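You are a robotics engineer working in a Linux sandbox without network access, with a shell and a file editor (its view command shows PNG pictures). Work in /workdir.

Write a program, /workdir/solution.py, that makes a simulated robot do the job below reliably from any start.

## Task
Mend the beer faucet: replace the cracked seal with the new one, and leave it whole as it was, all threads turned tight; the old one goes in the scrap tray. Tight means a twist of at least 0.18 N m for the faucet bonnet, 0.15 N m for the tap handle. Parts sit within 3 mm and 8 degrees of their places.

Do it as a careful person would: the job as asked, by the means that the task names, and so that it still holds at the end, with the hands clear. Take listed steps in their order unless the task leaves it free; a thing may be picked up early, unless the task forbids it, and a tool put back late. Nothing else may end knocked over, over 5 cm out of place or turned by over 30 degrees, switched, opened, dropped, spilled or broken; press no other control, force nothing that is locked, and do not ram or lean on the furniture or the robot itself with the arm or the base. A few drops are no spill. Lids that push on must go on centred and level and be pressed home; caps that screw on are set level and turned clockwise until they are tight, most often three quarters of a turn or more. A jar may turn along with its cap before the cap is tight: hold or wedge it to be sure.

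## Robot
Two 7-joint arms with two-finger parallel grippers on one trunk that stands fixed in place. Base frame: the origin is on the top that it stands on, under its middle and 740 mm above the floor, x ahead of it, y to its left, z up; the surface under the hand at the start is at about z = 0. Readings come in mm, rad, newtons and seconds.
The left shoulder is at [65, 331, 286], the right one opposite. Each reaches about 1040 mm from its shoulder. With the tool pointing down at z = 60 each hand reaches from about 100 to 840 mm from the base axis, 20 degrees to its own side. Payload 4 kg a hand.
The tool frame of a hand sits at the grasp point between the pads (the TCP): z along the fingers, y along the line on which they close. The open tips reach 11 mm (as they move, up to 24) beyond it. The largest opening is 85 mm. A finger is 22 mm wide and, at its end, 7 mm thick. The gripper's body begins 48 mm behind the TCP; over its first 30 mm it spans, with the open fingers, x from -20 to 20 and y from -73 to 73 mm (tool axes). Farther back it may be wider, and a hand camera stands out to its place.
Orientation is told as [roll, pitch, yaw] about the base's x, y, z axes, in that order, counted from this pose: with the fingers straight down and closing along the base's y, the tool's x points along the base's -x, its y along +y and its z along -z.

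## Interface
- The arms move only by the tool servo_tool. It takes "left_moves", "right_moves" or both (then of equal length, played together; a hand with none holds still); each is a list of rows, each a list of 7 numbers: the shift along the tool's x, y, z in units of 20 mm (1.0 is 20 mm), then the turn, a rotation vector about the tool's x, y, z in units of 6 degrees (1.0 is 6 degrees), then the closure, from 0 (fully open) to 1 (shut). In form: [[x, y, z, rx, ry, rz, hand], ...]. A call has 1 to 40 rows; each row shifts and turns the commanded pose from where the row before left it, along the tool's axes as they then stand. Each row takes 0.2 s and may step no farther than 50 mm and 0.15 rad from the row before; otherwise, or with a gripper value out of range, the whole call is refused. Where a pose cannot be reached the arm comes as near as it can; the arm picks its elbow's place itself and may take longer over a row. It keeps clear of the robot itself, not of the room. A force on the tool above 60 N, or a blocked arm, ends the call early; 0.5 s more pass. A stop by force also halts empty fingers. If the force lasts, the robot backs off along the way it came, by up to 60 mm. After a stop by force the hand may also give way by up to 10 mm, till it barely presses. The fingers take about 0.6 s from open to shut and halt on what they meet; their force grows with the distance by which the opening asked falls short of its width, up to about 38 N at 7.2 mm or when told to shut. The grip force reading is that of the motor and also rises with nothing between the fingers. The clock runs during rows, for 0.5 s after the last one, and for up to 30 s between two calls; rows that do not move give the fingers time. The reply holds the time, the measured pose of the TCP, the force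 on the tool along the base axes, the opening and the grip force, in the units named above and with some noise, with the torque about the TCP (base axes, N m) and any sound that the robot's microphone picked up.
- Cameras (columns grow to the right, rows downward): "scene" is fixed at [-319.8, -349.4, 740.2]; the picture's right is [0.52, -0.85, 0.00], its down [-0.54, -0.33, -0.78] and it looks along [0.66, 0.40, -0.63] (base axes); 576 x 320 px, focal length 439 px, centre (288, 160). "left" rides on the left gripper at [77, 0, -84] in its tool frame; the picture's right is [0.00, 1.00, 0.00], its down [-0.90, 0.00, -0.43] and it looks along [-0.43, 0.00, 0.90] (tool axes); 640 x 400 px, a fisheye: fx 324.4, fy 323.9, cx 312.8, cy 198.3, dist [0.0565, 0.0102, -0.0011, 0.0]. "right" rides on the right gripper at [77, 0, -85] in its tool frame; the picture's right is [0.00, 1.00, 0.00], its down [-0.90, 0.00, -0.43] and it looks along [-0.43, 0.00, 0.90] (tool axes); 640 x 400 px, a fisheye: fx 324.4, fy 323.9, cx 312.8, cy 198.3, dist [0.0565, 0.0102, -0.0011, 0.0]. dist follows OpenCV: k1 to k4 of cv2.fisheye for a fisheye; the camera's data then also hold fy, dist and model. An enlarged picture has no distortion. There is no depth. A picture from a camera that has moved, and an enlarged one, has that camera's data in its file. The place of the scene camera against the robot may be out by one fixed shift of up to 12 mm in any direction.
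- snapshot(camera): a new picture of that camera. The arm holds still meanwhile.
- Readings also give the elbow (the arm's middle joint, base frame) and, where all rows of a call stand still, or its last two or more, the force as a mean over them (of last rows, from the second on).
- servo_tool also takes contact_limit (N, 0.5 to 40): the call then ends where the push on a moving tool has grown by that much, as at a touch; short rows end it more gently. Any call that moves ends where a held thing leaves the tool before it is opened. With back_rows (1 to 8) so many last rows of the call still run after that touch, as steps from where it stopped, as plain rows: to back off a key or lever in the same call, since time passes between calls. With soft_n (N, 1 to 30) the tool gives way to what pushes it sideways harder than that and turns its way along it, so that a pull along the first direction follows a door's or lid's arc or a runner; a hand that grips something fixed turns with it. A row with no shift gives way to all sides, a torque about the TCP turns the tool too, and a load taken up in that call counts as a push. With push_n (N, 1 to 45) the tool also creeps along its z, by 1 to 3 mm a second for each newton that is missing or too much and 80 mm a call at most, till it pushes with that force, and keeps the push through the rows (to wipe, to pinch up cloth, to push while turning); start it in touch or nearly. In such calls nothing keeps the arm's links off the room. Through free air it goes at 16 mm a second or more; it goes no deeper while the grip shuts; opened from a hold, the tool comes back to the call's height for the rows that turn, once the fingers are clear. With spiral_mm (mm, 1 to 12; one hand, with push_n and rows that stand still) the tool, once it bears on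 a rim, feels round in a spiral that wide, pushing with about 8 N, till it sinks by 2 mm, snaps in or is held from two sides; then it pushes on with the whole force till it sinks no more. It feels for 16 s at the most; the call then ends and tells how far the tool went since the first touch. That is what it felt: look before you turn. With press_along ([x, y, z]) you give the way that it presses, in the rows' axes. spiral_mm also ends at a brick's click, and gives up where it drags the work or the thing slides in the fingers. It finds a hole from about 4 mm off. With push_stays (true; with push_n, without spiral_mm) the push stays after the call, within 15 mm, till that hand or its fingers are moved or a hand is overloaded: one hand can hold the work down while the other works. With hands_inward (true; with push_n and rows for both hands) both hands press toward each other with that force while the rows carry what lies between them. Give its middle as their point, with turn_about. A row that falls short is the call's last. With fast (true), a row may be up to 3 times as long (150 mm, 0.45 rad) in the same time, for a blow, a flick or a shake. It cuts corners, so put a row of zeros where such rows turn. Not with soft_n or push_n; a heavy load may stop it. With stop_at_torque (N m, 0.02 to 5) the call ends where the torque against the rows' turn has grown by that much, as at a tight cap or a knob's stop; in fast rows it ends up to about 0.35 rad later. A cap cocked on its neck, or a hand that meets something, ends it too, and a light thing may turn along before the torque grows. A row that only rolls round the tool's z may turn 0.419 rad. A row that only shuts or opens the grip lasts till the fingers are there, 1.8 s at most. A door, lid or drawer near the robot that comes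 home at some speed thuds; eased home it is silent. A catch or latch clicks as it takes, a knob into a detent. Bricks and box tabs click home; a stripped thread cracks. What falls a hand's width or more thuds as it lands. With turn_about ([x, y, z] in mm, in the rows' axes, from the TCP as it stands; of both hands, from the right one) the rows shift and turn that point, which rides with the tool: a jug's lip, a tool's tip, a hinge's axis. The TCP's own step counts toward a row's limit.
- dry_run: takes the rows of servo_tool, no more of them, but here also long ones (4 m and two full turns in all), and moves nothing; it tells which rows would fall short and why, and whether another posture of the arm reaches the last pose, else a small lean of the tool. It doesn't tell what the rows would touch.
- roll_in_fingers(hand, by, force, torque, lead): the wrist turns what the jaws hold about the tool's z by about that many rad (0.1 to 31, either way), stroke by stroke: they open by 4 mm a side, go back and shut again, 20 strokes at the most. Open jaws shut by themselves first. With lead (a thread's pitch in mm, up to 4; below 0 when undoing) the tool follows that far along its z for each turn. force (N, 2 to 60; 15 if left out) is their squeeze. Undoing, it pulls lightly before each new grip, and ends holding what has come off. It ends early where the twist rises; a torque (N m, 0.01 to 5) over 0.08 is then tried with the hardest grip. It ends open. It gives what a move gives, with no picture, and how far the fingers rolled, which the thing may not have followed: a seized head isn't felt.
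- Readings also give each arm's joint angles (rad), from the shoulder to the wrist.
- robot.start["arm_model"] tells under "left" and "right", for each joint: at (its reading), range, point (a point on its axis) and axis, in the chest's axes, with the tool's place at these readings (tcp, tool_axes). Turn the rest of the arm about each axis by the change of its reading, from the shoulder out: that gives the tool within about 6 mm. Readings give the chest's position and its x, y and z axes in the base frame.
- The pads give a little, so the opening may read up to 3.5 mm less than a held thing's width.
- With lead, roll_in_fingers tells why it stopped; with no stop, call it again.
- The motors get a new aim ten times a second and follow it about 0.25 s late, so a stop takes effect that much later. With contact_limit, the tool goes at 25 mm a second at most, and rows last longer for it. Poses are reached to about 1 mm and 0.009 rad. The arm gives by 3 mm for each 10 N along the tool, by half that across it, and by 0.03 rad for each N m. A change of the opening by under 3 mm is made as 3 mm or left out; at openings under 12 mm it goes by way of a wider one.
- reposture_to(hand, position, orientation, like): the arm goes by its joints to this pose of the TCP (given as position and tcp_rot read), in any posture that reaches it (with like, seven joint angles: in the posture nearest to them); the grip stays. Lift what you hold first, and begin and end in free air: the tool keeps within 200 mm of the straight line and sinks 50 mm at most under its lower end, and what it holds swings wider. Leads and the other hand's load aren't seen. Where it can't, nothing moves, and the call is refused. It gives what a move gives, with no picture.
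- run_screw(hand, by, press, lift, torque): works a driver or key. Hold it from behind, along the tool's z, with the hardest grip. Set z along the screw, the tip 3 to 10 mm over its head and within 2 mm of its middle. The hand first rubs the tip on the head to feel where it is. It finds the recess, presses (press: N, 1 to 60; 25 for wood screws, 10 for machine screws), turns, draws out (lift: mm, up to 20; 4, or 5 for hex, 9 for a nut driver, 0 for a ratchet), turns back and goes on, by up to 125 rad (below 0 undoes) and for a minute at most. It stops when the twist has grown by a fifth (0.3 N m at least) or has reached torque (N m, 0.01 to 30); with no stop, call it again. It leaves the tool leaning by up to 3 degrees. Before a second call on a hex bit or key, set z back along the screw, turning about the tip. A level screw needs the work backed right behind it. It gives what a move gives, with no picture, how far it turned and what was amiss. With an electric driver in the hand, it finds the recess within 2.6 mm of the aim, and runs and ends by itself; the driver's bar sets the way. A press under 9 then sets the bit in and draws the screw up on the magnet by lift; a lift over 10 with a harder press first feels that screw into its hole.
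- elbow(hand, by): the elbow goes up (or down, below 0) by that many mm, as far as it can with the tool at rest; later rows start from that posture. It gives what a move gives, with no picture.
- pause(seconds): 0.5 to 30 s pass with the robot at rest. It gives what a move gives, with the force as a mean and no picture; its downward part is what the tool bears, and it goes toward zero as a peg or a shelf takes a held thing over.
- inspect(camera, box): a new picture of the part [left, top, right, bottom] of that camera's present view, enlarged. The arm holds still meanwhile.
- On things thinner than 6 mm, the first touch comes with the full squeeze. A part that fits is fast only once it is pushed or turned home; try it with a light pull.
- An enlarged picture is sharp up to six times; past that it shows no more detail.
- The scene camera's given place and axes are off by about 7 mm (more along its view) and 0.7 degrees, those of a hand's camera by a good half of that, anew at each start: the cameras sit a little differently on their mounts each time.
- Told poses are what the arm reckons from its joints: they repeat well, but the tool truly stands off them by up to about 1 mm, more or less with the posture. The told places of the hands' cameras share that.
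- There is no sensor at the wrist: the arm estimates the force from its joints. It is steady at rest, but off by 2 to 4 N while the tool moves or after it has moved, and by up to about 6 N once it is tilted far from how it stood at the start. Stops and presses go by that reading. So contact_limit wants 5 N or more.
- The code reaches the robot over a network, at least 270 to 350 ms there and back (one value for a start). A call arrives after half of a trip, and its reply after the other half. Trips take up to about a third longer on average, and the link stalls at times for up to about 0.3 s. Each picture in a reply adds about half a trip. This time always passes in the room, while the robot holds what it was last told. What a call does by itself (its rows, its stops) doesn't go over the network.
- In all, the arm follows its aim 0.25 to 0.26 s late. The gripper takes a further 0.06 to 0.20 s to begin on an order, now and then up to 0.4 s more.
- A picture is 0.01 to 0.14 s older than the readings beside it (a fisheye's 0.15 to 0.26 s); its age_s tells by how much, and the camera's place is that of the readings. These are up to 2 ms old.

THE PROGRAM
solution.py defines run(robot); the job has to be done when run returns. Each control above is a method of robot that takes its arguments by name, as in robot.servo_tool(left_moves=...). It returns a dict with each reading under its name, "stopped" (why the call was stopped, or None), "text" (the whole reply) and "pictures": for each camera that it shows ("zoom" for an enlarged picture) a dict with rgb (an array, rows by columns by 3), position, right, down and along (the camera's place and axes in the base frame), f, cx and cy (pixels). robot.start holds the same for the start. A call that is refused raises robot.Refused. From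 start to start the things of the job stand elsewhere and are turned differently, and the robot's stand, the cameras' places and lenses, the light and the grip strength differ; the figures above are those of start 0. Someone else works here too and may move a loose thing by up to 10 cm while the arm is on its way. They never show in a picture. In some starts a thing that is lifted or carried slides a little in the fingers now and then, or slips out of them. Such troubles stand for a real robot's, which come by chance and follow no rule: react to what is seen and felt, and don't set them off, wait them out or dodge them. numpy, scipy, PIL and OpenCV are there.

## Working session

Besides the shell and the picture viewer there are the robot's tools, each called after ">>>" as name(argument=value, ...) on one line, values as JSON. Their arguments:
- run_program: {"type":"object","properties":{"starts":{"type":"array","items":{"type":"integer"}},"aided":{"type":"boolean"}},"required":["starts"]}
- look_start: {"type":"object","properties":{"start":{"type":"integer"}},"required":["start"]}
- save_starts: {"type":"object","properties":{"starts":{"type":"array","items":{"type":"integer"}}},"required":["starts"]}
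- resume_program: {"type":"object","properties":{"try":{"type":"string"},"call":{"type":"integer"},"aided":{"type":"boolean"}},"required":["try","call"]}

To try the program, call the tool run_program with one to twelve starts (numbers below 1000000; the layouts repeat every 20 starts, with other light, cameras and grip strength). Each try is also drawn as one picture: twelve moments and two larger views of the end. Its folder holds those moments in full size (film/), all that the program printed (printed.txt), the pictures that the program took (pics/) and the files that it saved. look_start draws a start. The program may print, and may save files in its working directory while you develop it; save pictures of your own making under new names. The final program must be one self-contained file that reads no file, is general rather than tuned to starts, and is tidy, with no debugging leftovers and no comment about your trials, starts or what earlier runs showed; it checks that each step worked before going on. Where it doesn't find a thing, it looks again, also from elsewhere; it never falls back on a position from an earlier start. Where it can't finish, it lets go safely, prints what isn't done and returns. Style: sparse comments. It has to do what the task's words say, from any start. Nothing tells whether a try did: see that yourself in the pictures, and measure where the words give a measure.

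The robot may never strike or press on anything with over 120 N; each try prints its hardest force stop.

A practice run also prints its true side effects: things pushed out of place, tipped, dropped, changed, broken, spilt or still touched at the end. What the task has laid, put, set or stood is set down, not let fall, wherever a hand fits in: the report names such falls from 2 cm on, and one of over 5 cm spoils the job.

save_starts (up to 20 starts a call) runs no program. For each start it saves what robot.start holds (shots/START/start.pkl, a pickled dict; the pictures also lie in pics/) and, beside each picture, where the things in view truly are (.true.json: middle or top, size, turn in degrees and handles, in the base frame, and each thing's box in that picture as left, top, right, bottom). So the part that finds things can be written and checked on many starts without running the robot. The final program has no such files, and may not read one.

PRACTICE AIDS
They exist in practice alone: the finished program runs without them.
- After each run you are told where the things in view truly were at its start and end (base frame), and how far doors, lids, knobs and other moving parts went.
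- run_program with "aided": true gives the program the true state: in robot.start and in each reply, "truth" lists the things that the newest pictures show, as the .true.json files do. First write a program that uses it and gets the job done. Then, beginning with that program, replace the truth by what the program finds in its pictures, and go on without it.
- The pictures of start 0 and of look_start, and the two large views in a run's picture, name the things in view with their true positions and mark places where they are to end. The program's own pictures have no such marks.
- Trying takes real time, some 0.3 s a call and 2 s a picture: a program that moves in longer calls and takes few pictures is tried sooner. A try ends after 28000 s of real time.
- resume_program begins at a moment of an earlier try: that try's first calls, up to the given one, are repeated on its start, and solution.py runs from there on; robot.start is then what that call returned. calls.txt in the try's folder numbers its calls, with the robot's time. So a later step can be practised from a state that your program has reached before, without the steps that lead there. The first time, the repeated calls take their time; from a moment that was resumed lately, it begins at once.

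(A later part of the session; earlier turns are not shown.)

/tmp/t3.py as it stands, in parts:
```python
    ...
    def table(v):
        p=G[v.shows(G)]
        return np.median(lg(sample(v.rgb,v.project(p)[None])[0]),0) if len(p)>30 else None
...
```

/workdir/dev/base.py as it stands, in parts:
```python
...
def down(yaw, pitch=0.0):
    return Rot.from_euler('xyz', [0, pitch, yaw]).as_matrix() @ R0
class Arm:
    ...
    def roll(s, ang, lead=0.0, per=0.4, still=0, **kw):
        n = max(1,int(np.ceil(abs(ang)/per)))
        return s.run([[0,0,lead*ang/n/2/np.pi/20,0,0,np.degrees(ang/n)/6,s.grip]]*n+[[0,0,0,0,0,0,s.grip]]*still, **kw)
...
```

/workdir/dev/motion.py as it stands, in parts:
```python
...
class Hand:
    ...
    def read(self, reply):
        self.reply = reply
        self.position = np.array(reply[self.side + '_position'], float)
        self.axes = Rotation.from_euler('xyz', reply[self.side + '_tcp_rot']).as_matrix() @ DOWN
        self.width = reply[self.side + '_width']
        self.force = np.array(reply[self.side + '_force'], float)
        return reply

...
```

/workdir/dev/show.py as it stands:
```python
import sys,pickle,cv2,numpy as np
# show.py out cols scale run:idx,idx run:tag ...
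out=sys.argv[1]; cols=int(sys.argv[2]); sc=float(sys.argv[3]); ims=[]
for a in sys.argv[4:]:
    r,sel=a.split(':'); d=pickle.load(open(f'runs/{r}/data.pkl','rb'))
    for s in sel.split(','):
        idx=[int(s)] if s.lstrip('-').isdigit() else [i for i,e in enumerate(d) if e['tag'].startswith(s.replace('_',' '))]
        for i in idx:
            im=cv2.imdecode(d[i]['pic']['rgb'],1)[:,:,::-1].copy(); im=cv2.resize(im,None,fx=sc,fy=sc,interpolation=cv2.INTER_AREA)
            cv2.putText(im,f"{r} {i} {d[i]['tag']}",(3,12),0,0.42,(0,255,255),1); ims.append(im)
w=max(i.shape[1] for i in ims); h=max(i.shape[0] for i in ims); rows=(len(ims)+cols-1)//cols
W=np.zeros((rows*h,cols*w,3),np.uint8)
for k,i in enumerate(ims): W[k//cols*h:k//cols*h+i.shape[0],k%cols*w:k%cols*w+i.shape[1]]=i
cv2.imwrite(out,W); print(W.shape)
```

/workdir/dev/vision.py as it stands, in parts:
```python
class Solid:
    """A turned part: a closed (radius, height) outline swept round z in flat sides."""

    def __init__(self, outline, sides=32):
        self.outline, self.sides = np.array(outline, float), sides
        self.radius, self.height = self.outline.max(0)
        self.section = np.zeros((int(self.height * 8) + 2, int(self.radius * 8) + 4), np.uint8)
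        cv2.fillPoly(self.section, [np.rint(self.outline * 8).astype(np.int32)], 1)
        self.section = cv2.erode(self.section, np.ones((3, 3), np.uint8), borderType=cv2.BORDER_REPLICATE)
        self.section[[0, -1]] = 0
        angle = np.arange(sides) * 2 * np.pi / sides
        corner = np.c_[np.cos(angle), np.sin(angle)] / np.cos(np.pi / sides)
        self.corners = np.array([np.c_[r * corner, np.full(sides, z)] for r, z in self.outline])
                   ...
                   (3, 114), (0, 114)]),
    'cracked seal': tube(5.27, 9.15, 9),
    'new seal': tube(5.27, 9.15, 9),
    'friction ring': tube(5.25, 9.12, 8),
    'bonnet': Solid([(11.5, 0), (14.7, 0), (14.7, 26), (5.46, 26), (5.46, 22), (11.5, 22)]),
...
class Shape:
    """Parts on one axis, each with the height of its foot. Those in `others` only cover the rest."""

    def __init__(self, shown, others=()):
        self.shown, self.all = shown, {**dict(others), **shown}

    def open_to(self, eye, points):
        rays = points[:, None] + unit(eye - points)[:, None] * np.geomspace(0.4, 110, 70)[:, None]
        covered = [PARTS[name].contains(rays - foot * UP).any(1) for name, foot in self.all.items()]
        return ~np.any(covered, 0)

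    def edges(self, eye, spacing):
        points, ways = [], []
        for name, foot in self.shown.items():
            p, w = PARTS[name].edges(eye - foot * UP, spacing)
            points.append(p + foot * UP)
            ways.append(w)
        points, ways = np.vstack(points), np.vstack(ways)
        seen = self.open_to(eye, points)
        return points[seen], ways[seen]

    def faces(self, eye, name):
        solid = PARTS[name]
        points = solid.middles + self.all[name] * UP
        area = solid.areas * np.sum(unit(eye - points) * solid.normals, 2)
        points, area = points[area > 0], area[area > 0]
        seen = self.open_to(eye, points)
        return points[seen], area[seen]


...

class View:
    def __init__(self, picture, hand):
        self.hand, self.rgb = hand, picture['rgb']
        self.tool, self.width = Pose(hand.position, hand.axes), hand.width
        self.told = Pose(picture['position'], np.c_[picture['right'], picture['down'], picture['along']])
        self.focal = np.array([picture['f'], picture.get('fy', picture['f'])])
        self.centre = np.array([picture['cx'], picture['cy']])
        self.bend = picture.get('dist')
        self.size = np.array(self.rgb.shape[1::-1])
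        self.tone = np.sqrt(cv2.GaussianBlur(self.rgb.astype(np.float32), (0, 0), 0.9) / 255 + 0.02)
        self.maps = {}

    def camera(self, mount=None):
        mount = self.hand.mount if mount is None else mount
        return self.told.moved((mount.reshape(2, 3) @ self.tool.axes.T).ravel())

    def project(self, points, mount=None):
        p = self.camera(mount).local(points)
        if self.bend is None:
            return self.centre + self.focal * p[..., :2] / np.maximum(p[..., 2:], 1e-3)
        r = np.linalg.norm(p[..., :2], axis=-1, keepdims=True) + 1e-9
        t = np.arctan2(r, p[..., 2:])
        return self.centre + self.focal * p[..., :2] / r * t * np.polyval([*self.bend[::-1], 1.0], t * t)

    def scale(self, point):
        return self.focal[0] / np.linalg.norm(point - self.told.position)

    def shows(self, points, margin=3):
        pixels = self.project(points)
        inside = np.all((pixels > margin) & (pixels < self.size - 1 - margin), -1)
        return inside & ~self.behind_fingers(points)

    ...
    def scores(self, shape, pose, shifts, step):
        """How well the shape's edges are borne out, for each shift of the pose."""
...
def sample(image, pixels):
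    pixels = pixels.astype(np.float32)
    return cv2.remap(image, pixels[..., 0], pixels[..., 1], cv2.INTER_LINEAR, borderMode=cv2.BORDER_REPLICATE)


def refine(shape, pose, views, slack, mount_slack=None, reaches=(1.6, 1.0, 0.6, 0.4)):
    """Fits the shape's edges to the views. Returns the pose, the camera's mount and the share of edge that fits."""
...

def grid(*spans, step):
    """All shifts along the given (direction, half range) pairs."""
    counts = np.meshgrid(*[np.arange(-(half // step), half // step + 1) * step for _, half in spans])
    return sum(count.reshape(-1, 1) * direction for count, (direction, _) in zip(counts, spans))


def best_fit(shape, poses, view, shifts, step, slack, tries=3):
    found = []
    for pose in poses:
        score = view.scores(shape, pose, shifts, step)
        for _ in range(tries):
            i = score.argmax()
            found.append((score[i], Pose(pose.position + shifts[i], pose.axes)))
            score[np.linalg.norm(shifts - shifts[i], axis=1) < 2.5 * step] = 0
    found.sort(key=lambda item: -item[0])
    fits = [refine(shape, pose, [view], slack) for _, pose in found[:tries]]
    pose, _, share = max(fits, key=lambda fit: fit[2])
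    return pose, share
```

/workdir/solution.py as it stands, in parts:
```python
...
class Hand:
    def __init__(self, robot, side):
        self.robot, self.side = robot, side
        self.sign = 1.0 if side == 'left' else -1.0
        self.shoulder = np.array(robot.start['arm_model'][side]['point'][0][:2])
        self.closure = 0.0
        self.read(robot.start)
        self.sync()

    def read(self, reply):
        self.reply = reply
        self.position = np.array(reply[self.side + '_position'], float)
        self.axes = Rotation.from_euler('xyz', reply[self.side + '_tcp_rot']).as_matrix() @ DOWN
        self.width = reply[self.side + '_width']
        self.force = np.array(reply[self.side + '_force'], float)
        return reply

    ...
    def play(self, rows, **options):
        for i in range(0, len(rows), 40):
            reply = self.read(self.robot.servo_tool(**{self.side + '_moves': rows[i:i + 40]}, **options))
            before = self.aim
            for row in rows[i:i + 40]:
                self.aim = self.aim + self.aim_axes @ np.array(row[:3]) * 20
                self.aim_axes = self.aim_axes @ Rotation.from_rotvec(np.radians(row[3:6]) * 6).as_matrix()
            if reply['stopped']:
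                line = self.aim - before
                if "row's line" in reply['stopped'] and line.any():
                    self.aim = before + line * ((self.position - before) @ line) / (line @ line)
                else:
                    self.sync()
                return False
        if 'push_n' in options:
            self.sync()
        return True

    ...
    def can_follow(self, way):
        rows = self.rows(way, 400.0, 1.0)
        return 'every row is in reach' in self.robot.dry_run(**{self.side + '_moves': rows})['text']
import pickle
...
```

View /workdir/start0/pics/000_scene.png

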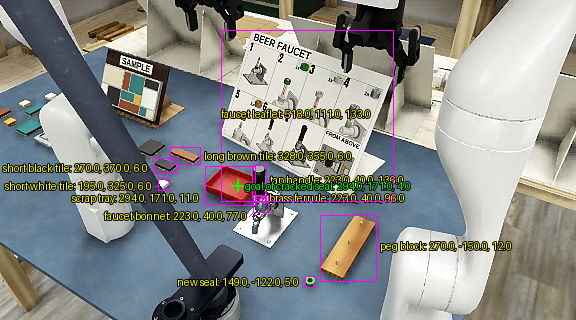

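```bash
cd /workdir && mkdir -p /tmp/v && python3 dev/show.py /tmp/v/a.png 4 0.62 014_start2:survey 014_start12:survey && ls /tmp/*.py && cat shots/0/pics/*scene*.true.json | head -c 3000
```

```text
(992, 1588, 3)
/tmp/an.py
/tmp/rect.py
/tmp/t1.py
/tmp/t2.py
/tmp/t3.py
/tmp/t4.py
/tmp/t5.py
{"time_s": 0.0, "things": [{"name": "new seal", "centre": [149.0, -122.0, 5.0], "size": [18.0, 18.0, 9.0], "yaw": 135.0, "tilt": 0, "foot_top_z": [0.0, 9.0], "box": [305, 276, 315, 287]}, {"name": "brass ferrule", "centre": [223.0, 40.0, 96.0], "size": [21.0, 21.0, 12.0], "yaw": -90.0, "tilt": 0, "foot_top_z": [90.0, 102.0], "box": [255, 196, 265, 202]}, {"name": "faucet bonnet", "centre": [223.0, 40.0, 77.0], "size": [30.0, 30.0, 26.0], "yaw": -90.0, "tilt": 0, "foot_top_z": [64.0, 90.0], "box": [253, 195, 268, 212]}, {"name": "tap handle", "centre": [223.0, 40.0, 136.0], "size": [27.0, 27.0, 68.0], "yaw": -90.0, "tilt": 0, "foot_top_z": [102.0, 170.0], "box": [252, 165, 266, 198]}, {"name": "scrap", "top": [294.0, 171.0, 4.0], "size": [104.0, 79.0], "yaw": -88.0}, {"name": "peg block", "centre": [270.0, -150.0, 12.0], "size": [50.0, 170.0, 23.0], "yaw": -90.0, "tilt": 0, "foot_top_z": [0.0, 23.0], "box": [320, 215, 376, 281]}, {"name": "faucet leaflet", "centre": [518.0, 111.0, 133.0], "size": [420.0, 193.0, 265.0], "yaw": -99.0, "tilt": 0, "foot_top_z": [0.0, 265.0], "box": [221, 30, 393, 201]}, {"name": "scrap tray", "centre": [294.0, 171.0, 11.0], "size": [110.0, 85.0, 22.0], "yaw": -88.0, "tilt": 0, "foot_top_z": [0.0, 22.0], "box": [205, 166, 255, 205]}, {"name": "long brown tile", "centre": [328.0, 355.0, 6.0], "size": [81.0, 25.0, 12.0], "yaw": -90.0, "tilt": 0, "foot_top_z": [0.0, 12.0], "box": [170, 147, 200, 164]}, {"name": "short white tile", "centre": [195.0, 325.0, 6.0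], "size": [53.0, 25.0, 12.0], "yaw": 0.0, "tilt": 0, "foot_top_z": [0.0, 12.0], "box": [158, 179, 169, 190]}, {"name": "short black tile", "centre": [270.0, 370.0, 6.0], "size": [53.0, 25.0, 12.0], "yaw": -90.0, "tilt": 0, "foot_top_z": [0.0, 12.0], "box": [154, 158, 177, 173]}, {"name": "small teal tile", "centre": [190.0, 384.0, 6.0], "size": [25.0, 25.0, 12.0], "yaw": -90.0, "tilt": 0, "foot_top_z": [0.0, 12.0]}]}
```

View /tmp/v/a.png

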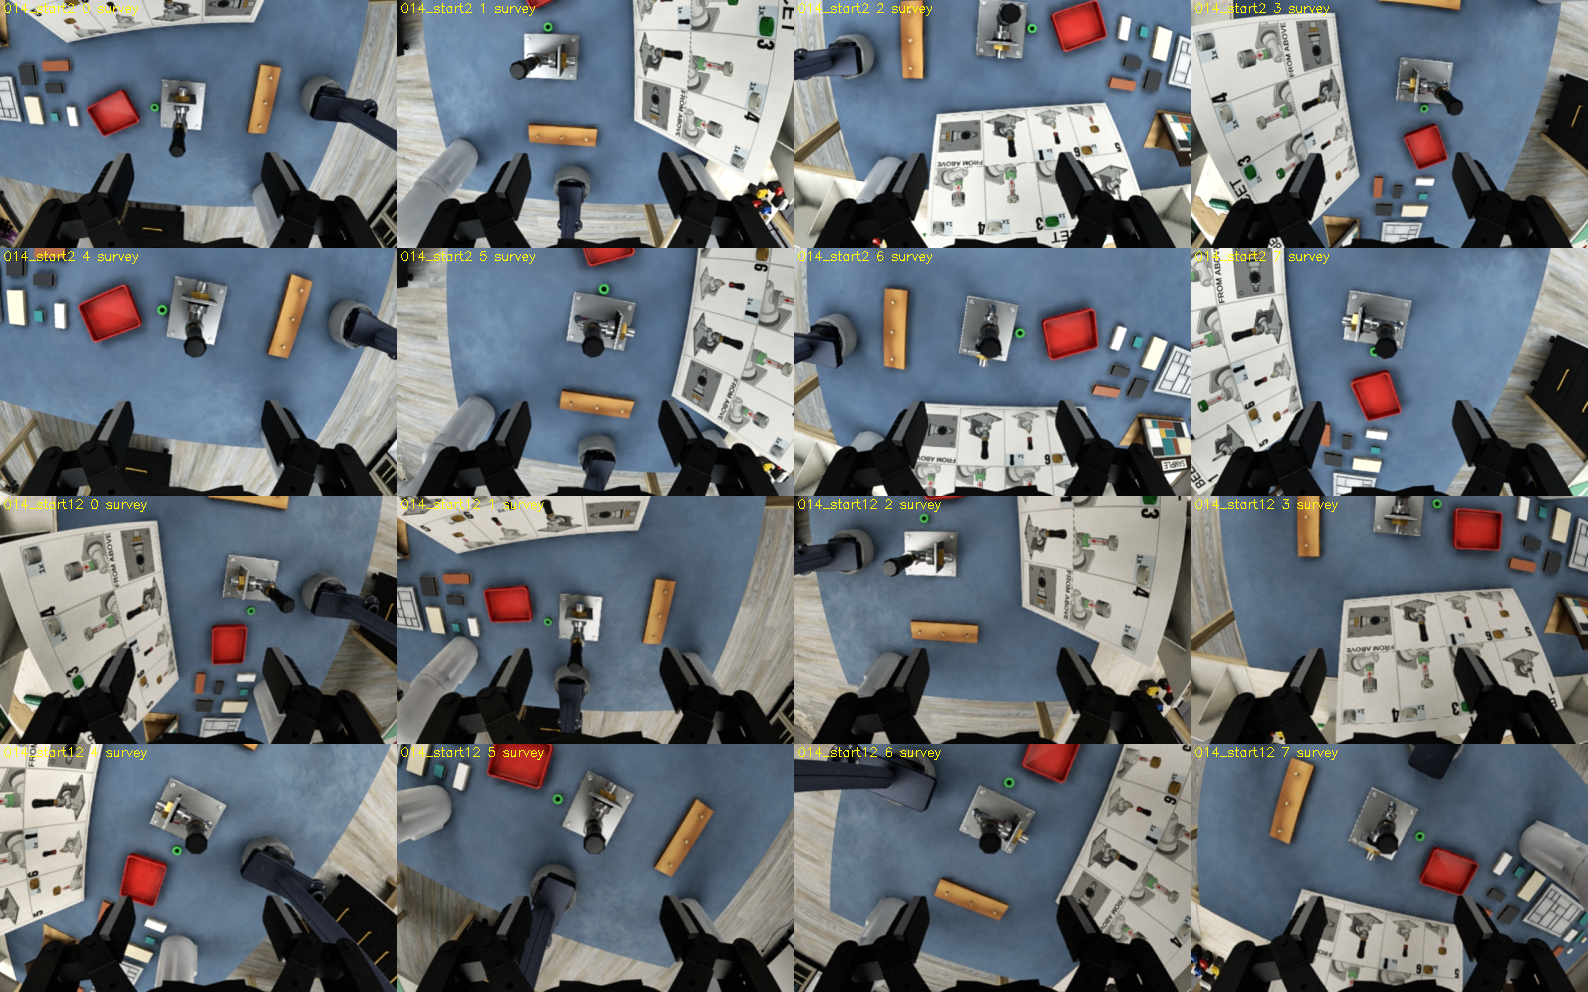

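```bash
cd /workdir && mkdir -p src && cp dev/vision.py dev/vision_old.py && cp dev/motion.py dev/motion_old.py && cat > src/0_head.py <<'EOF'
"""Replaces the cracked seal of a beer faucet. Lengths are in mm, angles in rad."""
from functools import cached_property

import cv2
import numpy as np
from scipy import ndimage
from scipy.spatial.transform import Rotation

X, Y, UP = np.eye(3)
DOWN = np.diag([-1.0, 1.0, -1.0])
TIP = 24.0  # how far the closed fingers reach beyond the TCP
SWING = 2.35  # how far the wrist rolls to either side of its middle
PITCH = 1.25
TIGHT = 0.25  # N m


class Trouble(Exception):
    """The job cannot go on."""


class Setback(Exception):
    """A step went wrong and may be tried again."""


def wrap(angle):
    return (angle + np.pi) % (2 * np.pi) - np.pi


def unit(vector):
    return vector / (np.linalg.norm(vector, axis=-1, keepdims=True) + 1e-12)


def at(xy, z):
    return np.array([xy[0], xy[1], z], float)


def apart(a, b):
    return np.linalg.norm((a - b)[..., :2], axis=-1)


def turned(yaw, tilt=0.0, spin=0.0):
    return Rotation.from_euler('ZYZ', [yaw, tilt, spin]).as_matrix()


def tool_axes(yaw, lean=0.0):
    return turned(yaw, lean) @ DOWN


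def grid(*spans, step):
    """All shifts along the given (direction, half range) pairs."""
    counts = np.meshgrid(*[np.arange(-(half // step), half // step + 1) * step for _, half in spans])
    return sum(count.reshape(-1, 1) * direction for count, (direction, _) in zip(counts, spans))


def along(start, end, spacing):
    """Evenly spaced points on a set of segments, with their directions."""
    length = np.linalg.norm(end - start, axis=1)
    reach = np.cumsum(length)
    s = np.arange(spacing / 2, reach[-1], spacing)
    i = np.searchsorted(reach, s)
    way = (end - start)[i] / length[i, None]
    return end[i] - way * (reach[i] - s)[:, None], way


class Pose:
    def __init__(self, position, axes=None):
        self.position = np.array(position, float)
        self.axes = np.eye(3) if axes is None else axes

    def __call__(self, points):
        return points @ self.axes.T + self.position

    def __mul__(self, other):
        return Pose(self(other.position), self.axes @ other.axes)

    def local(self, points):
        return (points - self.position) @ self.axes

    def inverse(self):
        return Pose(self.local(np.zeros(3)), self.axes.T)

    def moved(self, twist):
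        return Pose(self.position + twist[:3], Rotation.from_rotvec(twist[3:]).as_matrix() @ self.axes)


EOF
cat > src/1_parts.py <<'EOF'
# Colours are the logarithms of red and blue over green, and of lightness, each relative to the table top.
def is_table(red, blue, light):
    return (np.abs(red) < 0.11) & (np.abs(blue) < 0.12) & (light > -0.9) & (light < 0.55)


def is_red(red, blue, light):
    return (red > 0.7) & (blue > -0.55)


def is_green(red, blue, light):
    return (red < -0.2) & (blue < -0.4)


def is_brown(red, blue, light):
    return (red > 0.33) & (blue < -0.35) & (light < 0.2)


def is_brass(red, blue, light):
    return (red > 0.1) & (red < 0.65) & (blue < -0.28)


def is_white(red, blue, light):
    return (np.abs(red - 0.15) < 0.14) & (np.abs(blue + 0.17) < 0.14) & (light > -0.2)


def is_chrome(red, blue, light):
    return (np.abs(red - 0.15) < 0.14) & (np.abs(blue + 0.15) < 0.16) & (light > -1.2)


def is_black(red, blue, light):
    return light < -1.0


class Part:
    """A turned part: a closed (radius, height) outline swept round z in flat sides.

    seat is the height of its foot in the whole faucet, hold that of the TCP over its foot in a straight grip.
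    """

    def __init__(self, name, outline, colour, seat, hold=25.5, turns=0, sides=32):
        self.name, self.colour, self.seat, self.hold, self.turns, self.sides = name, colour, seat, hold, turns, sides
        outline = np.array(outline, float)
        self.radius, self.height = outline.max(0)
        self.reversible = not turns
        self.spins = (0.0, 0.26, 0.52) if sides == 8 else (0.0,)
        self.section = np.zeros((int(self.height * 8) + 2, int(self.radius * 8) + 4), np.uint8)
        cv2.fillPoly(self.section, [np.rint(outline * 8).astype(np.int32)], 1)
        self.section = cv2.erode(self.section, np.ones((3, 3), np.uint8), borderType=cv2.BORDER_REPLICATE)
        self.section[[0, -1]] = 0
        angle = np.arange(sides) * 2 * np.pi / sides
        corner = np.c_[np.cos(angle), np.sin(angle)] / np.cos(np.pi / sides)
        self.corners = np.array([np.c_[r * corner, np.full(sides, z)] for r, z in outline])
        slope = unit(np.roll(outline, -1, 0) - outline)
        out = unit(corner + np.roll(corner, -1, 0))
        self.normals = np.array([np.c_[dz * out, np.full(sides, -dr)] for dr, dz in slope])
        rims = (self.corners + np.roll(self.corners, -1, 1)) / 2
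        self.middles = (rims + np.roll(rims, -1, 0)) / 2
        self.areas = np.linalg.norm(self.middles - rims, axis=2) * np.linalg.norm(self.middles[..., :2], axis=2)
        self.sharp = np.sum(slope * np.roll(slope, 1, 0), 1) < 0.75

    def centre(self, pose):
        return pose(self.height / 2 * UP)

    def lowest(self, pose):
        return pose(self.corners)[..., 2].min()

    def contains(self, points):
        x, y, z = np.moveaxis(points, -1, 0)
        side = 2 * np.pi / self.sides
        r = np.hypot(x, y) * np.cos(np.arctan2(y, x) % side - side / 2)
        rows, columns = self.section.shape
        return self.section[np.clip(np.rint(z * 8), 0, rows - 1).astype(int),
                            np.clip(np.rint(r * 8), 0, columns - 1).astype(int)] > 0

    def edges(self, eye, spacing):
        front = np.sum((eye - self.corners) * self.normals, 2) > 0
        rims = (front != np.roll(front, 1, 0)) | (front & self.sharp[:, None])
        flanks = front != np.roll(front, 1, 1)
        start = np.r_[self.corners[rims], self.corners[flanks]]
        end = np.r_[np.roll(self.corners, -1, 1)[rims], np.roll(self.corners, -1, 0)[flanks]]
        return along(start, end, spacing)


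def tube(inner, outer, height):
    return [(inner, 0), (outer, 0), (outer, height), (inner, height)]


STEM = Part('stem', [(0, 60), (10.3, 60), (10.3, 68.7), (4.47, 68.7), (4.47, 103.3), (3.95, 103.3), (3.95, 112.3),
                     (3, 114), (0, 114)], is_chrome, 0)
OLD_SEAL = Part('cracked seal', tube(5.27, 9.15, 9), is_brown, 68.8)
NEW_SEAL = Part('new seal', tube(5.27, 9.15, 9), is_green, 68.8)
RING = Part('friction ring', tube(5.25, 9.12, 8), is_white, 78)
BONNET = Part('bonnet', [(11.5, 0), (14.7, 0), (14.7, 26), (5.46, 26), (5.46, 22), (11.5, 22)], is_chrome, 64, 31, 3)
FERRULE = Part('ferrule', tube(5.27, 10.5, 12), is_brass, 90, 26)
HANDLE = Part('handle', [(4, 0), (11.03, 0), (11.03, 14), (9.67, 26), (13.27, 62), (10.22, 68), (0, 68), (0, 14),
                         (4, 14)], is_black, 102, 57, 4, sides=8)


class Shape:
    """Parts on one axis, each with the height of its foot. Those in `others` only cover the rest."""

    def __init__(self, shown, others=()):
        self.shown, self.all = shown, {**dict(others), **shown}

    def open_to(self, eye, points):
        rays = points[:, None] + unit(eye - points)[:, None] * np.geomspace(0.4, 110, 70)[:, None]
        return ~np.any([part.contains(rays - foot * UP).any(1) for part, foot in self.all.items()], 0)

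    def edges(self, eye, spacing):
        points, ways = [], []
        for part, foot in self.shown.items():
            p, w = part.edges(eye - foot * UP, spacing)
            points.append(p + foot * UP)
            ways.append(w)
        points, ways = np.vstack(points), np.vstack(ways)
        seen = self.open_to(eye, points)
        return points[seen], ways[seen]

    def faces(self, eye, part):
        points = part.middles + self.all[part] * UP
        area = part.areas * np.sum(unit(eye - points) * part.normals, 2)
        points, area = points[area > 0], area[area > 0]
        seen = self.open_to(eye, points)
        return points[seen], area[seen]


class Plate:
    """The faucet's base plate, with the stem at the origin and the back of the faucet along x."""
    corners = np.array([(-42, -50, 5), (78, -50, 5), (78, 50, 5), (-42, 50, 5)], float)

    def edges(self, eye, spacing):
        return along(self.corners, np.roll(self.corners, -1, 0), spacing)


EOF
python3 - <<'EOF'
import re
s=open('/workdir/dev/vision.py').read()
view=s[s.index('class View:'):s.index('def grid(')]+s[s.index('def best_fit('):]
view=view.replace("""        self.tone = np.sqrt(cv2.GaussianBlur(self.rgb.astype(np.float32), (0, 0), 0.9) / 255 + 0.02)
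        self.maps = {}
""","""        self.smooth = cv2.GaussianBlur(self.rgb.astype(np.float32), (0, 0), 0.9)
        self.tone = np.sqrt(self.smooth / 255 + 0.02)
        self.maps = {}

    @cached_property
    def tint(self):
        red, green, blue = np.moveaxis(np.log(self.smooth + 6), -1, 0)
        return np.dstack([red - green, blue - green, (red + green + blue) / 3])

    def tints(self, points):
        return sample(self.tint, self.project(np.atleast_2d(points.T).T.reshape(len(points), -1, 3))).reshape(points.shape)

    def matches(self, colour, points):
        return colour(*np.moveaxis(self.tints(points) - self.hand.table, -1, 0)) & self.shows(points)

    def coloured(self, shape, part, pose):
        \"\"\"The share of the part's visible surface that has the part's colour.\"\"\"
        points, area = shape.faces(pose.local(self.camera().position), part)
        if not len(points):
            return 0.0
        return area @ self.matches(part.colour, pose(points)) / (area @ self.shows(pose(points)) + 1e-6)
""").replace("np.atleast_2d(points.T).T.reshape","points.reshape").replace("Pose(hand.position, hand.axes), hand.width","hand.pose, hand.width")
open('/workdir/src/2_vision.py','w').write(view+'\n\n')
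EOF
cat > dev/h.py <<'EOF'
import pickle,glob,sys,time,types,os
for _f in sorted(glob.glob('/workdir/src/*.py')): exec(compile(open(_f).read(),_f,'exec'))
np.set_printoptions(suppress=True,linewidth=200,precision=2)
Z=UP
NAMES={'handle':'tap handle','ferrule':'brass ferrule','bonnet':'faucet bonnet','ring':'friction ring','old':'cracked seal','new':'new seal'}
KEY={'handle':HANDLE,'ferrule':FERRULE,'bonnet':BONNET,'ring':RING,'old':OLD_SEAL,'new':NEW_SEAL}
class Entry(dict):
    def __missing__(e,k):
        H=e['H']; H.pose,H.width=Pose(e['p'],e['R']),e['w']
        e['view']=View({**e['pic'],'rgb':cv2.imdecode(e['pic']['rgb'],1)},H); return e['view']
def load(run):
    D=[Entry(e) for e in pickle.load(open(f'/workdir/runs/{run}/data.pkl','rb'))]; hands={}
    for e in D:
        e['H']=H=hands.setdefault(e['side'],types.SimpleNamespace(mount=np.zeros(6),side=e['side'],table=None))
        if e.get('mount') is not None: H.mount,H.table=e['mount'],e['table']
    for side,H in hands.items():
        if H.table is None: H.table=table_colour([e['view'] for e in D if e['side']==side and e['pic'].get('dist') is not None][:4])
    return D
def tagged(D,t): return [e for e in D if e['tag'].startswith(t)]
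def draw(view,items,text=''):
    im=view.rgb[:,:,::-1].copy()
    for shape,pose in items:
        _,px,_=view.outline(shape,pose,1.2)
        for u,v in px: cv2.circle(im,(int(u*16),int(v*16)),16,(0,0,255),-1,cv2.LINE_AA,4)
    cv2.putText(im,text,(3,16),0,0.6,(0,255,255),2); return im
def mont(ims,cols,out='/tmp/v/a.png',sc=1):
    ims=[cv2.resize(i,None,fx=sc,fy=sc,interpolation=cv2.INTER_AREA) for i in ims]
    w=max(i.shape[1] for i in ims); h=max(i.shape[0] for i in ims); W=np.zeros(((len(ims)+cols-1)//cols*h,cols*w,3),np.uint8)
    for k,i in enumerate(ims): W[k//cols*h:k//cols*h+i.shape[0],k%cols*w:k%cols*w+i.shape[1]]=i
    cv2.imwrite(out,W)
RUNS=sorted(f.split('/')[-2] for f in glob.glob('/workdir/runs/01[234]_start*/data.pkl'))
def true_pose(e,k):
    t=e['truth'][NAMES[k]]; return Pose(np.array(t['centre'])-[0,0,KEY[k].height/2],turned(np.radians(t['yaw'])))
def calibrated(run):
    D=load(run); p,a,m,s=pickle.load(open('/tmp/cal.pkl','rb'))[run]; tagged(D,'faucet')[0]['H'].mount=m
    return D,Pose(p,a)
EOF
cat > src/3_finding.py <<'EOF'
CELL = 3.0
CELLS = np.dstack([*np.meshgrid(np.arange(-150, 700, CELL), np.arange(-520, 520, CELL), indexing='ij'),
                   np.zeros((284, 347))])


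def table_colour(views):
    points = at([250, 0], 0) + grid((X, 150), (Y, 250), step=10)
    return np.median(np.vstack([view.tints(points)[view.shows(points)] for view in views]), 0)


def peaks(score, count, gap):
    """The table points at the highest hills of a map."""
    top = (score == ndimage.maximum_filter(score, int(2 * gap / CELL) + 1)) & (score > 0.02)
    return CELLS[top][np.argsort(-score[top])[:count]]


def handle_places(views):
    """Where something black and slim stands at the height of the tap handle, best first."""
    black, seen = 0.0, 0.0
    for view in views:
        for z in (115, 135, 155):
            black = black + view.matches(HANDLE.colour, CELLS + z * UP)
            seen = seen + view.shows(CELLS + z * UP)
    share = black / np.maximum(seen, 2.5 * len(views)) * (CELLS[..., 0] > 90)
    return peaks(ndimage.gaussian_filter(share, 6 / CELL) - ndimage.gaussian_filter(share, 20 / CELL), 3, 40)


def calibrate(place, close, wide):
    """Finds the faucet's axis and the true mount of the hand camera from views taken at several rolls."""
    hand, shape = close[0].hand, Shape({part: part.seat for part in (BONNET, FERRULE, HANDLE)})
    poses, shifts = [Pose(place, turned(spin)) for spin in HANDLE.spins], grid((X, 15), (Y, 15), (UP, 12), step=1.5)
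    hand.mount = np.zeros(6)
    fits = [best_fit(shape, poses, view, shifts, 1.5, np.diag([2, 2, 2, 0, 0, 0.15]))[0] for view in close]
    rows = np.vstack([np.c_[-view.tool.axes, X, Y] for view in close])
    solved = np.linalg.lstsq(rows, np.concatenate([fit.position for fit in fits]), rcond=None)[0]
    hand.mount[:3] = solved[:3]
    spin = np.angle(sum(np.exp(8j * np.arctan2(fit.axes[1, 0], fit.axes[0, 0])) for fit in fits)) / 8
    pose, hand.mount, share = refine(shape, Pose(at(solved[3:], 0), turned(spin)), close + wide,
                                     np.diag([2, 2, 0.1, 0, 0, 0.05]), np.diag([3, 3, 3, 0.006, 0.006, 0.006]))
    poses = [Pose(at(pose.position, 0), turned(yaw)) for yaw in np.arange(0, 2 * np.pi, 0.03)]
    return max(poses, key=lambda p: sum(view.scores(Plate(), p, np.zeros((1, 3)), 3)[0] for view in wide)), share


def tray_in(views):
    """The pose of the red tray's rim, or None."""
    points = CELLS + 22 * UP
    red, seen = sum(view.matches(is_red, points) for view in views), sum(view.shows(points) for view in views)
    labels, count = ndimage.label(ndimage.binary_opening(red > 0.55 * seen, np.ones((2, 2))))
    for label in np.argsort(-np.bincount(labels.ravel())[1:])[:3] + 1:
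        middle, size, angle = cv2.minAreaRect(CELLS[labels == label][:, :2].astype(np.float32))
        if np.all(np.abs(np.sort(size) - [85, 110]) < 14):
            return Pose(at(middle, 0), turned(np.radians(angle + (90 if size[0] < size[1] else 0))))
    return None


def likely_places(part, views):
    """Where a patch of the part's colour and size lies on the table, best first."""
    points = CELLS + 0.7 * part.radius * UP
    score = 0.0
    for view in views:
        match = view.matches(part.colour, points).astype(float)
        score = score + (ndimage.gaussian_filter(match, 0.8 * part.radius / CELL)
                         - ndimage.gaussian_filter(match, 2 * part.radius / CELL))
    return peaks(score / len(views), 8, 1.5 * part.radius)


EOF
cat > /tmp/t6.py <<'EOF'
exec(open('/workdir/dev/h.py').read())
ims=[]
for run in RUNS:
    D=load(run); S=tagged(D,'survey'); V=[e['view'] for e in S]; T=D[8]['truth'] if len(D)>8 else D[-1]['truth']
    ax=np.array(T['tap handle']['centre']); t0=time.time()
    p=handle_places(V[:4]); tr=tray_in(V[:4]); sp=likely_places(NEW_SEAL,V[:4])
    s='%s face %s tray %s seal %s n%d'%(run[4:],(p[0]-ax)[:2],None if tr is None else (tr.position-T['scrap tray']['centre'])[:2].round(),(sp[0]-T['new seal']['centre'])[:2] if len(sp) else None,len(sp))
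    C=[e['view'] for e in tagged(D,'faucet')]
    if C:
        p2=handle_places(V[4:8]); F,sh=calibrate(p2[0],C,V[4:8]); tr=tray_in(V[4:8])
        s+=' | %s cal %s dir %.1f sh %.2f tray %s %.0f t%.1f'%((p2[0]-ax)[:2],(F.position-ax)[:2],np.degrees(wrap(np.arctan2(F.axes[1,0],F.axes[0,0])-np.radians(T['tap handle']['yaw']+90))),sh,(tr.position-T['scrap tray']['centre'])[:2].round(),(np.degrees(np.arctan2(tr.axes[1,0],tr.axes[0,0]))-T['scrap tray']['yaw']+90)%180-90,time.time()-t0)
        bare=sum(v.matches(is_table,CELLS) for v in V[4:8])
        ims.append(cv2.cvtColor((np.minimum(bare,2)*127).astype(np.uint8)[::-1,::-1],cv2.COLOR_GRAY2BGR))
    print(s)
mont(ims,5)
EOF
python3 /tmp/t6.py 2>&1 | tail -30
```

```text
start1 face [4. 0.] tray [ 4. -2.] seal [0. 0.] n4 | [1. 0.] cal [0.49 0.22] dir 0.0 sh 0.73 tray [ 1. -5.] 1 t3.8
start3 face [2. 3.] tray [ 1. -1.] seal [1. 0.] n1 | [2. 3.] cal [-1.12  0.62] dir -0.8 sh 0.80 tray [-1. -2.] 4 t3.6
start10 face [-1.  1.] tray [ 2. -7.] seal [-1.  1.] n3 | [2. 1.] cal [-0.1   0.42] dir -0.8 sh 0.78 tray [-0. -2.] -0 t3.6
start11 face [2. 1.] tray [ 1. -2.] seal [-3.  4.] n1 | [2. 1.] cal [-0.28  0.23] dir -0.8 sh 0.76 tray [ 1. -2.] -1 t3.7
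start12 face [ 7. -3.] tray [ 2. -5.] seal [ 3. -1.] n3 | [1. 3.] cal [-0.42  0.17] dir 0.0 sh 0.77 tray [-2. -2.] 1 t3.7
start13 face [2. 0.] tray [-2.  0.] seal [ 1. -1.] n8 | [ 2. -3.] cal [ 0.57 -0.33] dir -0.1 sh 0.74 tray [-2. -0.] -2 t3.7
start15 face [2. 3.] tray [-3. -1.] seal [1. 0.] n6 | [-1. -3.] cal [-1.06  0.52] dir -0.1 sh 0.71 tray [-4.  2.] 1 t3.7
start17 face [7. 3.] tray [3. 1.] seal [0. 2.] n6 | [1. 0.] cal [ 0.2  -0.15] dir -0.8 sh 0.75 tray [ 0. -2.] -0 t3.6
start2 face [2. 0.] tray [-6. -2.] seal [-1. -2.] n8 | [2. 0.] cal [0.54 0.39] dir -0.1 sh 0.73 tray [-1.  1.] -0 t3.7
start4 face [2. 6.] tray [5. 2.] seal [3. 5.] n3 | [2. 0.] cal [-0.49 -0.41] dir 0.0 sh 0.71 tray [ 0. -2.] -0 t3.7
start6 face [-1.  4.] tray [ 1. -6.] seal [3. 0.] n4 | [-1.  4.] cal [-0.15  0.54] dir 0.0 sh 0.71 tray [-2. -1.] 1 t3.7
start7 face [ 2. -3.] tray [ 1. -7.] seal [ 2. -1.] n4 | [-1. -3.] cal [-0.49 -0.54] dir -0.1 sh 0.70 tray [-0. -3.] -0 t3.5
start8 face [7. 0.] tray [ 4. -6.] seal [5. 2.] n7 | [1. 3.] cal [-0.77  1.37] dir 0.0 sh 0.80 tray [-0. -1.] -1 t3.6
start9 face [2. 1.] tray [ 4. -3.] seal [ 2. -2.] n3 | [2. 1.] cal [-0.11 -0.83] dir -0.8 sh 0.68 tray [ 2. -1.] -1 t3.6
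```

View /tmp/v/a.png

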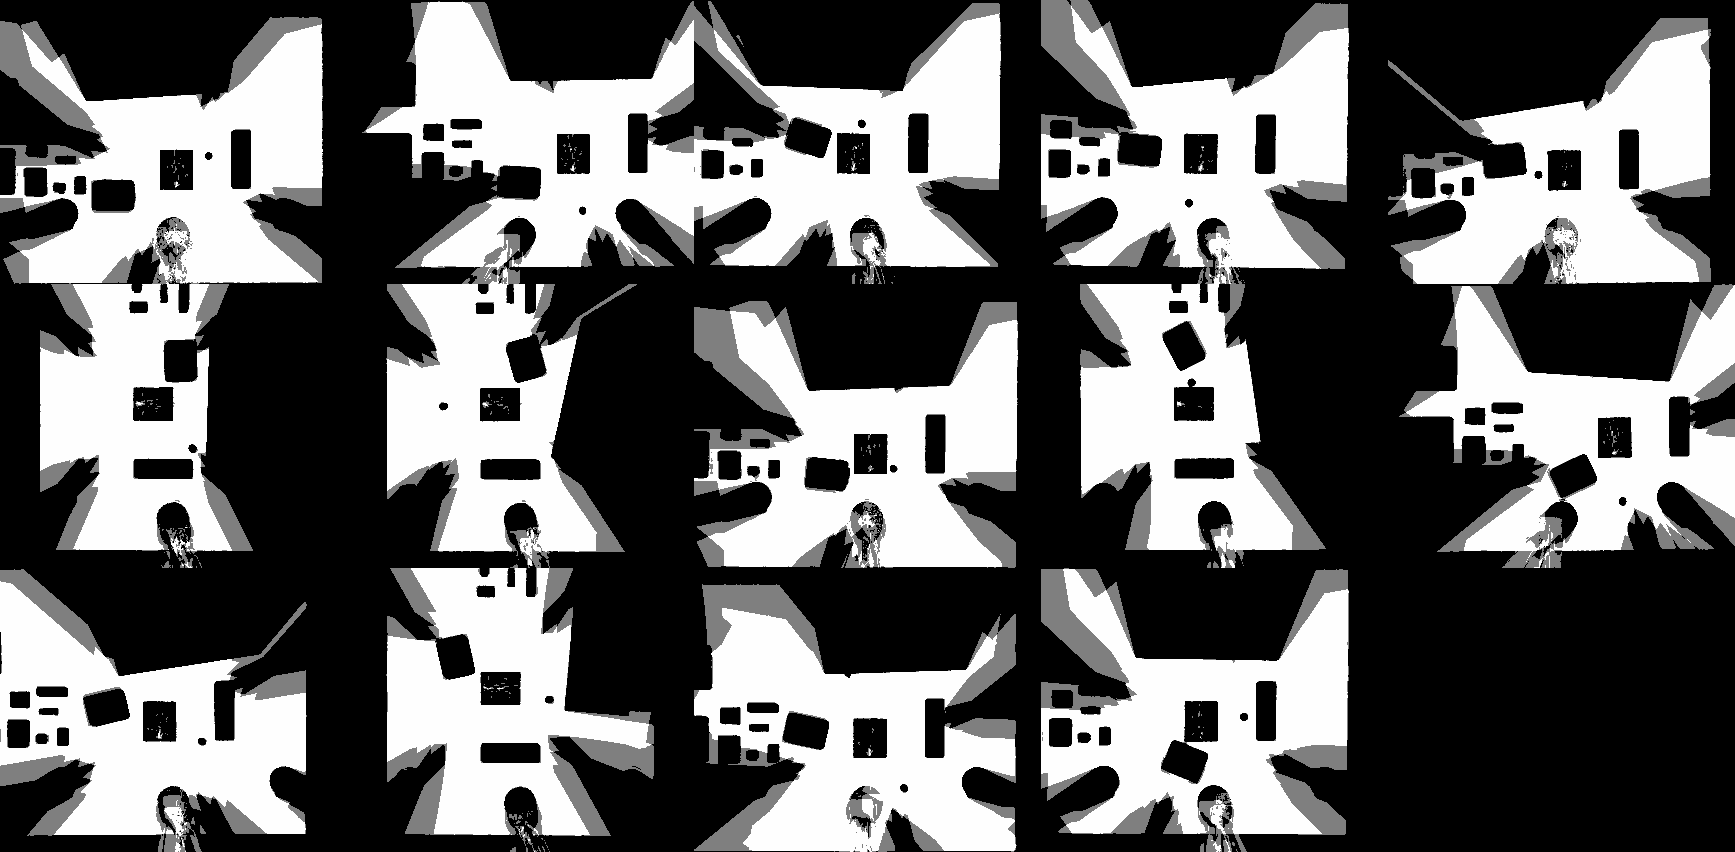

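```bash
cd /workdir && python3 - <<'EOF'
s=open('src/3_finding.py').read()
s=s.replace("""CELLS = np.dstack([*np.meshgrid(np.arange(-150, 700, CELL), np.arange(-520, 520, CELL), indexing='ij'),
                   np.zeros((284, 347))])""","""CELLS = np.dstack(np.meshgrid(np.arange(-150, 700, CELL), np.arange(-520, 520, CELL), [0.0], indexing='ij'))""")
s=s.replace("""    poses = [Pose(at(pose.position, 0), turned(yaw)) for yaw in np.arange(0, 2 * np.pi, 0.03)]
    return max(poses, key=lambda p: sum(view.scores(Plate(), p, np.zeros((1, 3)), 3)[0] for view in wide)), share
""","""    return pose.position, share


def faucet_pose(axis, views):
    poses = [Pose(at(axis, 0), turned(yaw)) for yaw in np.arange(0, 2 * np.pi, 0.03)]
    return max(poses, key=lambda pose: sum(view.scores(Plate(), pose, np.zeros((1, 3)), 3)[0] for view in views))
""")
s+='''def resting(part, place, floor):
    """The ways in which a part can rest on a flat top."""
    ways = [turned(spin) for spin in part.spins]
    if not part.reversible:
        ways += [turned(spin, np.pi) for spin in part.spins]
    ways += [turned(yaw, np.pi / 2, np.pi / 8) for yaw in np.arange(12 if part.reversible else 24) * np.pi / 12]
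    poses = [Pose(at(place, 0) - axes[:, 2] * part.height / 2, axes) for axes in ways]
    return [Pose(pose.position + (floor - part.lowest(pose)) * UP, pose.axes) for pose in poses]


def slid(pose, view, direction, by):
    """The pose moved along its line of sight, so far that it has gone `by` in the given direction."""
    ray = pose.position - view.camera().position
    return Pose(pose.position + ray * by / (ray @ direction), pose.axes)


def outside(points, pose, half, rounding, top):
    """The signed distance from a block with rounded corners that stands on the table."""
    beyond = np.abs(pose.local(points)[..., :2]) - half
    flat = np.linalg.norm(np.maximum(beyond, 0), axis=-1) + np.minimum(beyond.max(-1), 0) - rounding
    return corner_distance(flat, points[..., 2] - top)


def corner_distance(flat, up):
    return np.hypot(np.maximum(flat, 0), np.maximum(up, 0)) + np.minimum(np.maximum(flat, up), 0)


def signed_distance(mask):
    return (ndimage.distance_transform_edt(~mask) - ndimage.distance_transform_edt(mask)) * CELL


class Bench:
    """What stands where: the faucet, the tray, the loose parts, and a flat map of all other things."""

    def __init__(self, views, faucet, tray, shoulders):
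        self.faucet, self.tray, self.shoulders = faucet, tray, shoulders
        self.axis = faucet.position
        self.stack = [OLD_SEAL, RING, BONNET, FERRULE, HANDLE]
        self.loose = {}
        bare = np.any([view.matches(is_table, CELLS) for view in views], 0)
        self.taken = ~(bare | (outside(CELLS, *self.plate()) < 8) | (outside(CELLS, tray, (55, 42), 0, 22) < 10))
        self.chart()

    def chart(self):
        """Small footprints count as low things; wide ones, and what was not seen, as tall."""
        self.low = signed_distance(self.taken)
        self.tall = signed_distance(self.taken & (signed_distance(self.low < -60) < 90))

    def mark(self, place, radius, taken):
        self.taken[apart(CELLS, place) < radius] = taken
        self.chart()

    def top(self):
        return HANDLE.seat + HANDLE.height if HANDLE in self.stack else STEM.height

    def plate(self):
        return self.faucet * Pose(18 * X), (60, 50), 0, 5

    def blocks(self, but):
        yield self.plate()
        for x, half, top in ((20, (57, 13), 60), (41, (20, 20), 68), (45.5, (4, 30), 70)):
            yield self.faucet * Pose(x * X), half, 0, top
        yield self.faucet, (0, 0), 15, self.top()
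        for side in (-1, 1):
            yield self.tray * Pose(side * 53.5 * X), (1.5, 42.5), 0, 22
            yield self.tray * Pose(side * 41 * Y), (55, 1.5), 0, 22
        for post in (np.zeros(3), *self.shoulders):
            yield Pose(at(post, 0)), (0, 0), 55, 400
        for part, pose in self.loose.items():
            if part is not but:
                x, y, _ = pose.axes[:, 2] * part.height / 2
                yield (Pose(at(part.centre(pose), 0), turned(np.arctan2(y, x))), (np.hypot(x, y), 0), part.radius,
                       pose(part.corners)[..., 2].max())

    def charted(self, chart, points):
        index = np.moveaxis((points - CELLS[0, 0])[..., :2], -1, 0) / CELL
        return ndimage.map_coordinates(chart, index, order=1, mode='nearest')

    def room(self, points, but=None, floor=0.0):
        """The distance of each point from the nearest thing that rises above the floor."""
        distances = [outside(points, *block) for block in self.blocks(but) if block[-1] > floor + 1]
        distances.append(corner_distance(self.charted(self.low, points), points[..., 2] - 24))
        distances.append(self.charted(self.tall, points) + points[..., 2] / 3)
        return np.min(distances, 0)

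    def in_tray(self, point):
        return np.all(np.abs(self.tray.local(point)[:2]) < [50, 38])

    def floor(self, place):
        point = at(place, -50)
        if self.in_tray(point):
            return 4.0
        if outside(point, *self.plate()) < 0:
            return 5.0
        return 12.0 if self.charted(self.low, point[None])[0] < -11 else 0.0

    def free_spots(self, shoulder):
        """Places to set a part down, best first."""
        reach, near = apart(CELLS, shoulder), apart(CELLS, self.axis)
        awkward = sum(np.maximum(excess, 0) for excess in (310 - reach, reach - 620, 120 - CELLS[..., 0], 120 - near))
        room = np.minimum(self.room(CELLS), outside(CELLS, self.tray, (55, 42), 0, 100))
        return peaks((np.minimum(room, 55) - 0.4 * awkward - 0.06 * near + 100) * (room > 25), 4, 25)

    def fit(self, part, view, poses, span, loose):
        """Fits a part that rests near the given poses. Returns its pose and how well the view bears it out."""
        shape, step = Shape({part: 0}), max(1.0, 1.5 / view.scale(poses[0].position), span / 16)
        slack = np.diag([2, 2, 3, 0.15, 0.15, 0.2] if loose else [2, 2, 1, 0.015, 0.015, 0.1])
        pose, share = best_fit(shape, poses, view, grid((X, span), (Y, span), step=step), step, slack)
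        share *= min(1.0, view.coloured(shape, part, pose) / 0.35)
        return slid(pose, view, UP, self.floor(part.centre(pose)) - part.lowest(pose)), share

    def fit_anyhow(self, part, view, place):
        return self.fit(part, view, resting(part, place, self.floor(place)), 8 + part.height / 3, True)

    def candidates(self, part, views):
        """Poses in which the views show something like the part, best first."""
        fits = []
        for place in likely_places(part, views):
            showing = [view for view in views if view.shows(place + grid((X, 12), (Y, 12), step=12)).all()]
            if showing:
                fits.append(self.fit_anyhow(part, max(showing, key=lambda view: view.scale(place)), place))
        return [pose for pose, share in sorted(fits, key=lambda fit: -fit[1]) if share > 0.4]


'''
open('src/3_finding.py','w').write(s)
EOF
cat > src/4_hand.py <<'EOF'
class Hand:
    """One arm with its gripper and camera. A stance is a place of the TCP with the tool's yaw and lean."""

    def __init__(self, robot, side):
        self.robot, self.side = robot, side
        self.sign = 1.0 if side == 'left' else -1.0
        self.shoulder = at(robot.start['arm_model'][side]['point'][0], 0)
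        self.rest = np.array([300, self.sign * 490, 450])
        self.closure, self.mount, self.table = 0.0, np.zeros(6), None
        self.read(robot.start)
        self.sync()
        self.lens = View(robot.start['pictures'][side], self)

    def read(self, reply):
        axes = Rotation.from_euler('xyz', reply[self.side + '_tcp_rot']).as_matrix() @ DOWN
        self.pose = Pose(reply[self.side + '_position'], axes)
        self.width = reply[self.side + '_width']
        return reply

    def sync(self, share=1.0):
        """Moves the reckoned commanded pose toward the measured one."""
        self.aim = self.pose if share == 1.0 else self.aim.moved(share * self.lag())

    def lag(self):
        turn = Rotation.from_matrix(self.pose.axes @ self.aim.axes.T).as_rotvec()
        return np.r_[self.pose.position - self.aim.position, turn]

    def mid_yaw(self, point):
        """The yaw at which the wrist's roll is in the middle of its range."""
        x, y, _ = point - self.shoulder
        return np.arctan2(y, x) - np.pi

    @property
    def stance(self):
        mid, (x, y, _) = self.mid_yaw(self.aim.position), self.aim.axes[:, 1]
        yaw = mid + wrap(np.arctan2(-x, y) - mid)
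        ahead, _, up = self.aim.axes[:, 2] @ turned(yaw)
        return self.aim.position, yaw, np.arctan2(-ahead, -up)

    def rows(self, way, step, turn=0.14):
        rows, pose, last = [], self.aim, np.hstack(self.stance)
        for stance in way:
            change = np.hstack(stance) - last
            count = int(max(np.linalg.norm(change[:3]) / step, np.linalg.norm(change[3:]) / turn)) + 1
            for goal in last + np.outer(np.arange(1, count + 1) / count, change):
                ahead = Pose(goal[:3], tool_axes(*goal[3:]))
                rows.append(self.row(pose.inverse() * ahead))
                pose = ahead
            last = last + change
        return rows

    def row(self, step):
        turn = Rotation.from_matrix(step.axes).as_rotvec(degrees=True)
        return [*(step.position / 20).tolist(), *(turn / 6).tolist(), self.closure]

    def still(self, count=1):
        return [[0.0] * 6 + [self.closure]] * count

    def play(self, rows, **options):
        """Runs the rows and tells whether they ran to their end."""
        for i in range(0, len(rows), 40):
            stopped = self.read(self.robot.servo_tool(**{self.side + '_moves': rows[i:i + 40]}, **options))['stopped']
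            start = self.aim
            for row in np.array(rows[i:i + 40]):
                self.aim = self.aim * Pose(row[:3] * 20, Rotation.from_rotvec(row[3:6] * 6, degrees=True).as_matrix())
            if stopped and "row's line" in stopped:
                line = unit(self.aim.position - start.position)
                self.aim = Pose(start.position + line * ((self.pose.position - start.position) @ line), self.aim.axes)
            elif stopped or 'push_n' in options:
                self.sync()
            if stopped:
                return False
        return True

    def move(self, *way):
        """Goes through free air along the stances and tells whether it got there."""
        way = [stance for stance in way for _ in range(2)]
        for _ in range(3):
            if not self.play(self.rows(way, 40)):
                return False
            if np.all(np.linalg.norm(self.lag().reshape(2, 3), axis=1) < [2, 0.015]):
                self.sync(0.25)
                return True
            self.sync()
            way = way[-2:]
        return False

    def feel(self, point, limit=8, step=4):
        """Goes slowly toward the point and tells whether it got there without a touch."""
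        return self.play(self.rows([(point, *self.stance[1:])], step), contact_limit=limit)

    def roll(self, yaw, rise=0.0):
        angle = self.stance[1] - yaw
        count = int(abs(angle) / 0.4) + 1
        return self.play(self.still() + [self.row(Pose(-rise / count * UP, turned(angle / count)))] * count)

    def set_jaws(self, opening):
        """Sets the opening for the rows to come."""
        self.closure = float(np.clip(1 - opening / 85, 0, 1))

    def jaws(self, opening):
        self.set_jaws(opening)
        self.play(self.still())

    def unfold(self, point):
        """Goes to the point with the elbow up and the wrist's roll in its middle."""
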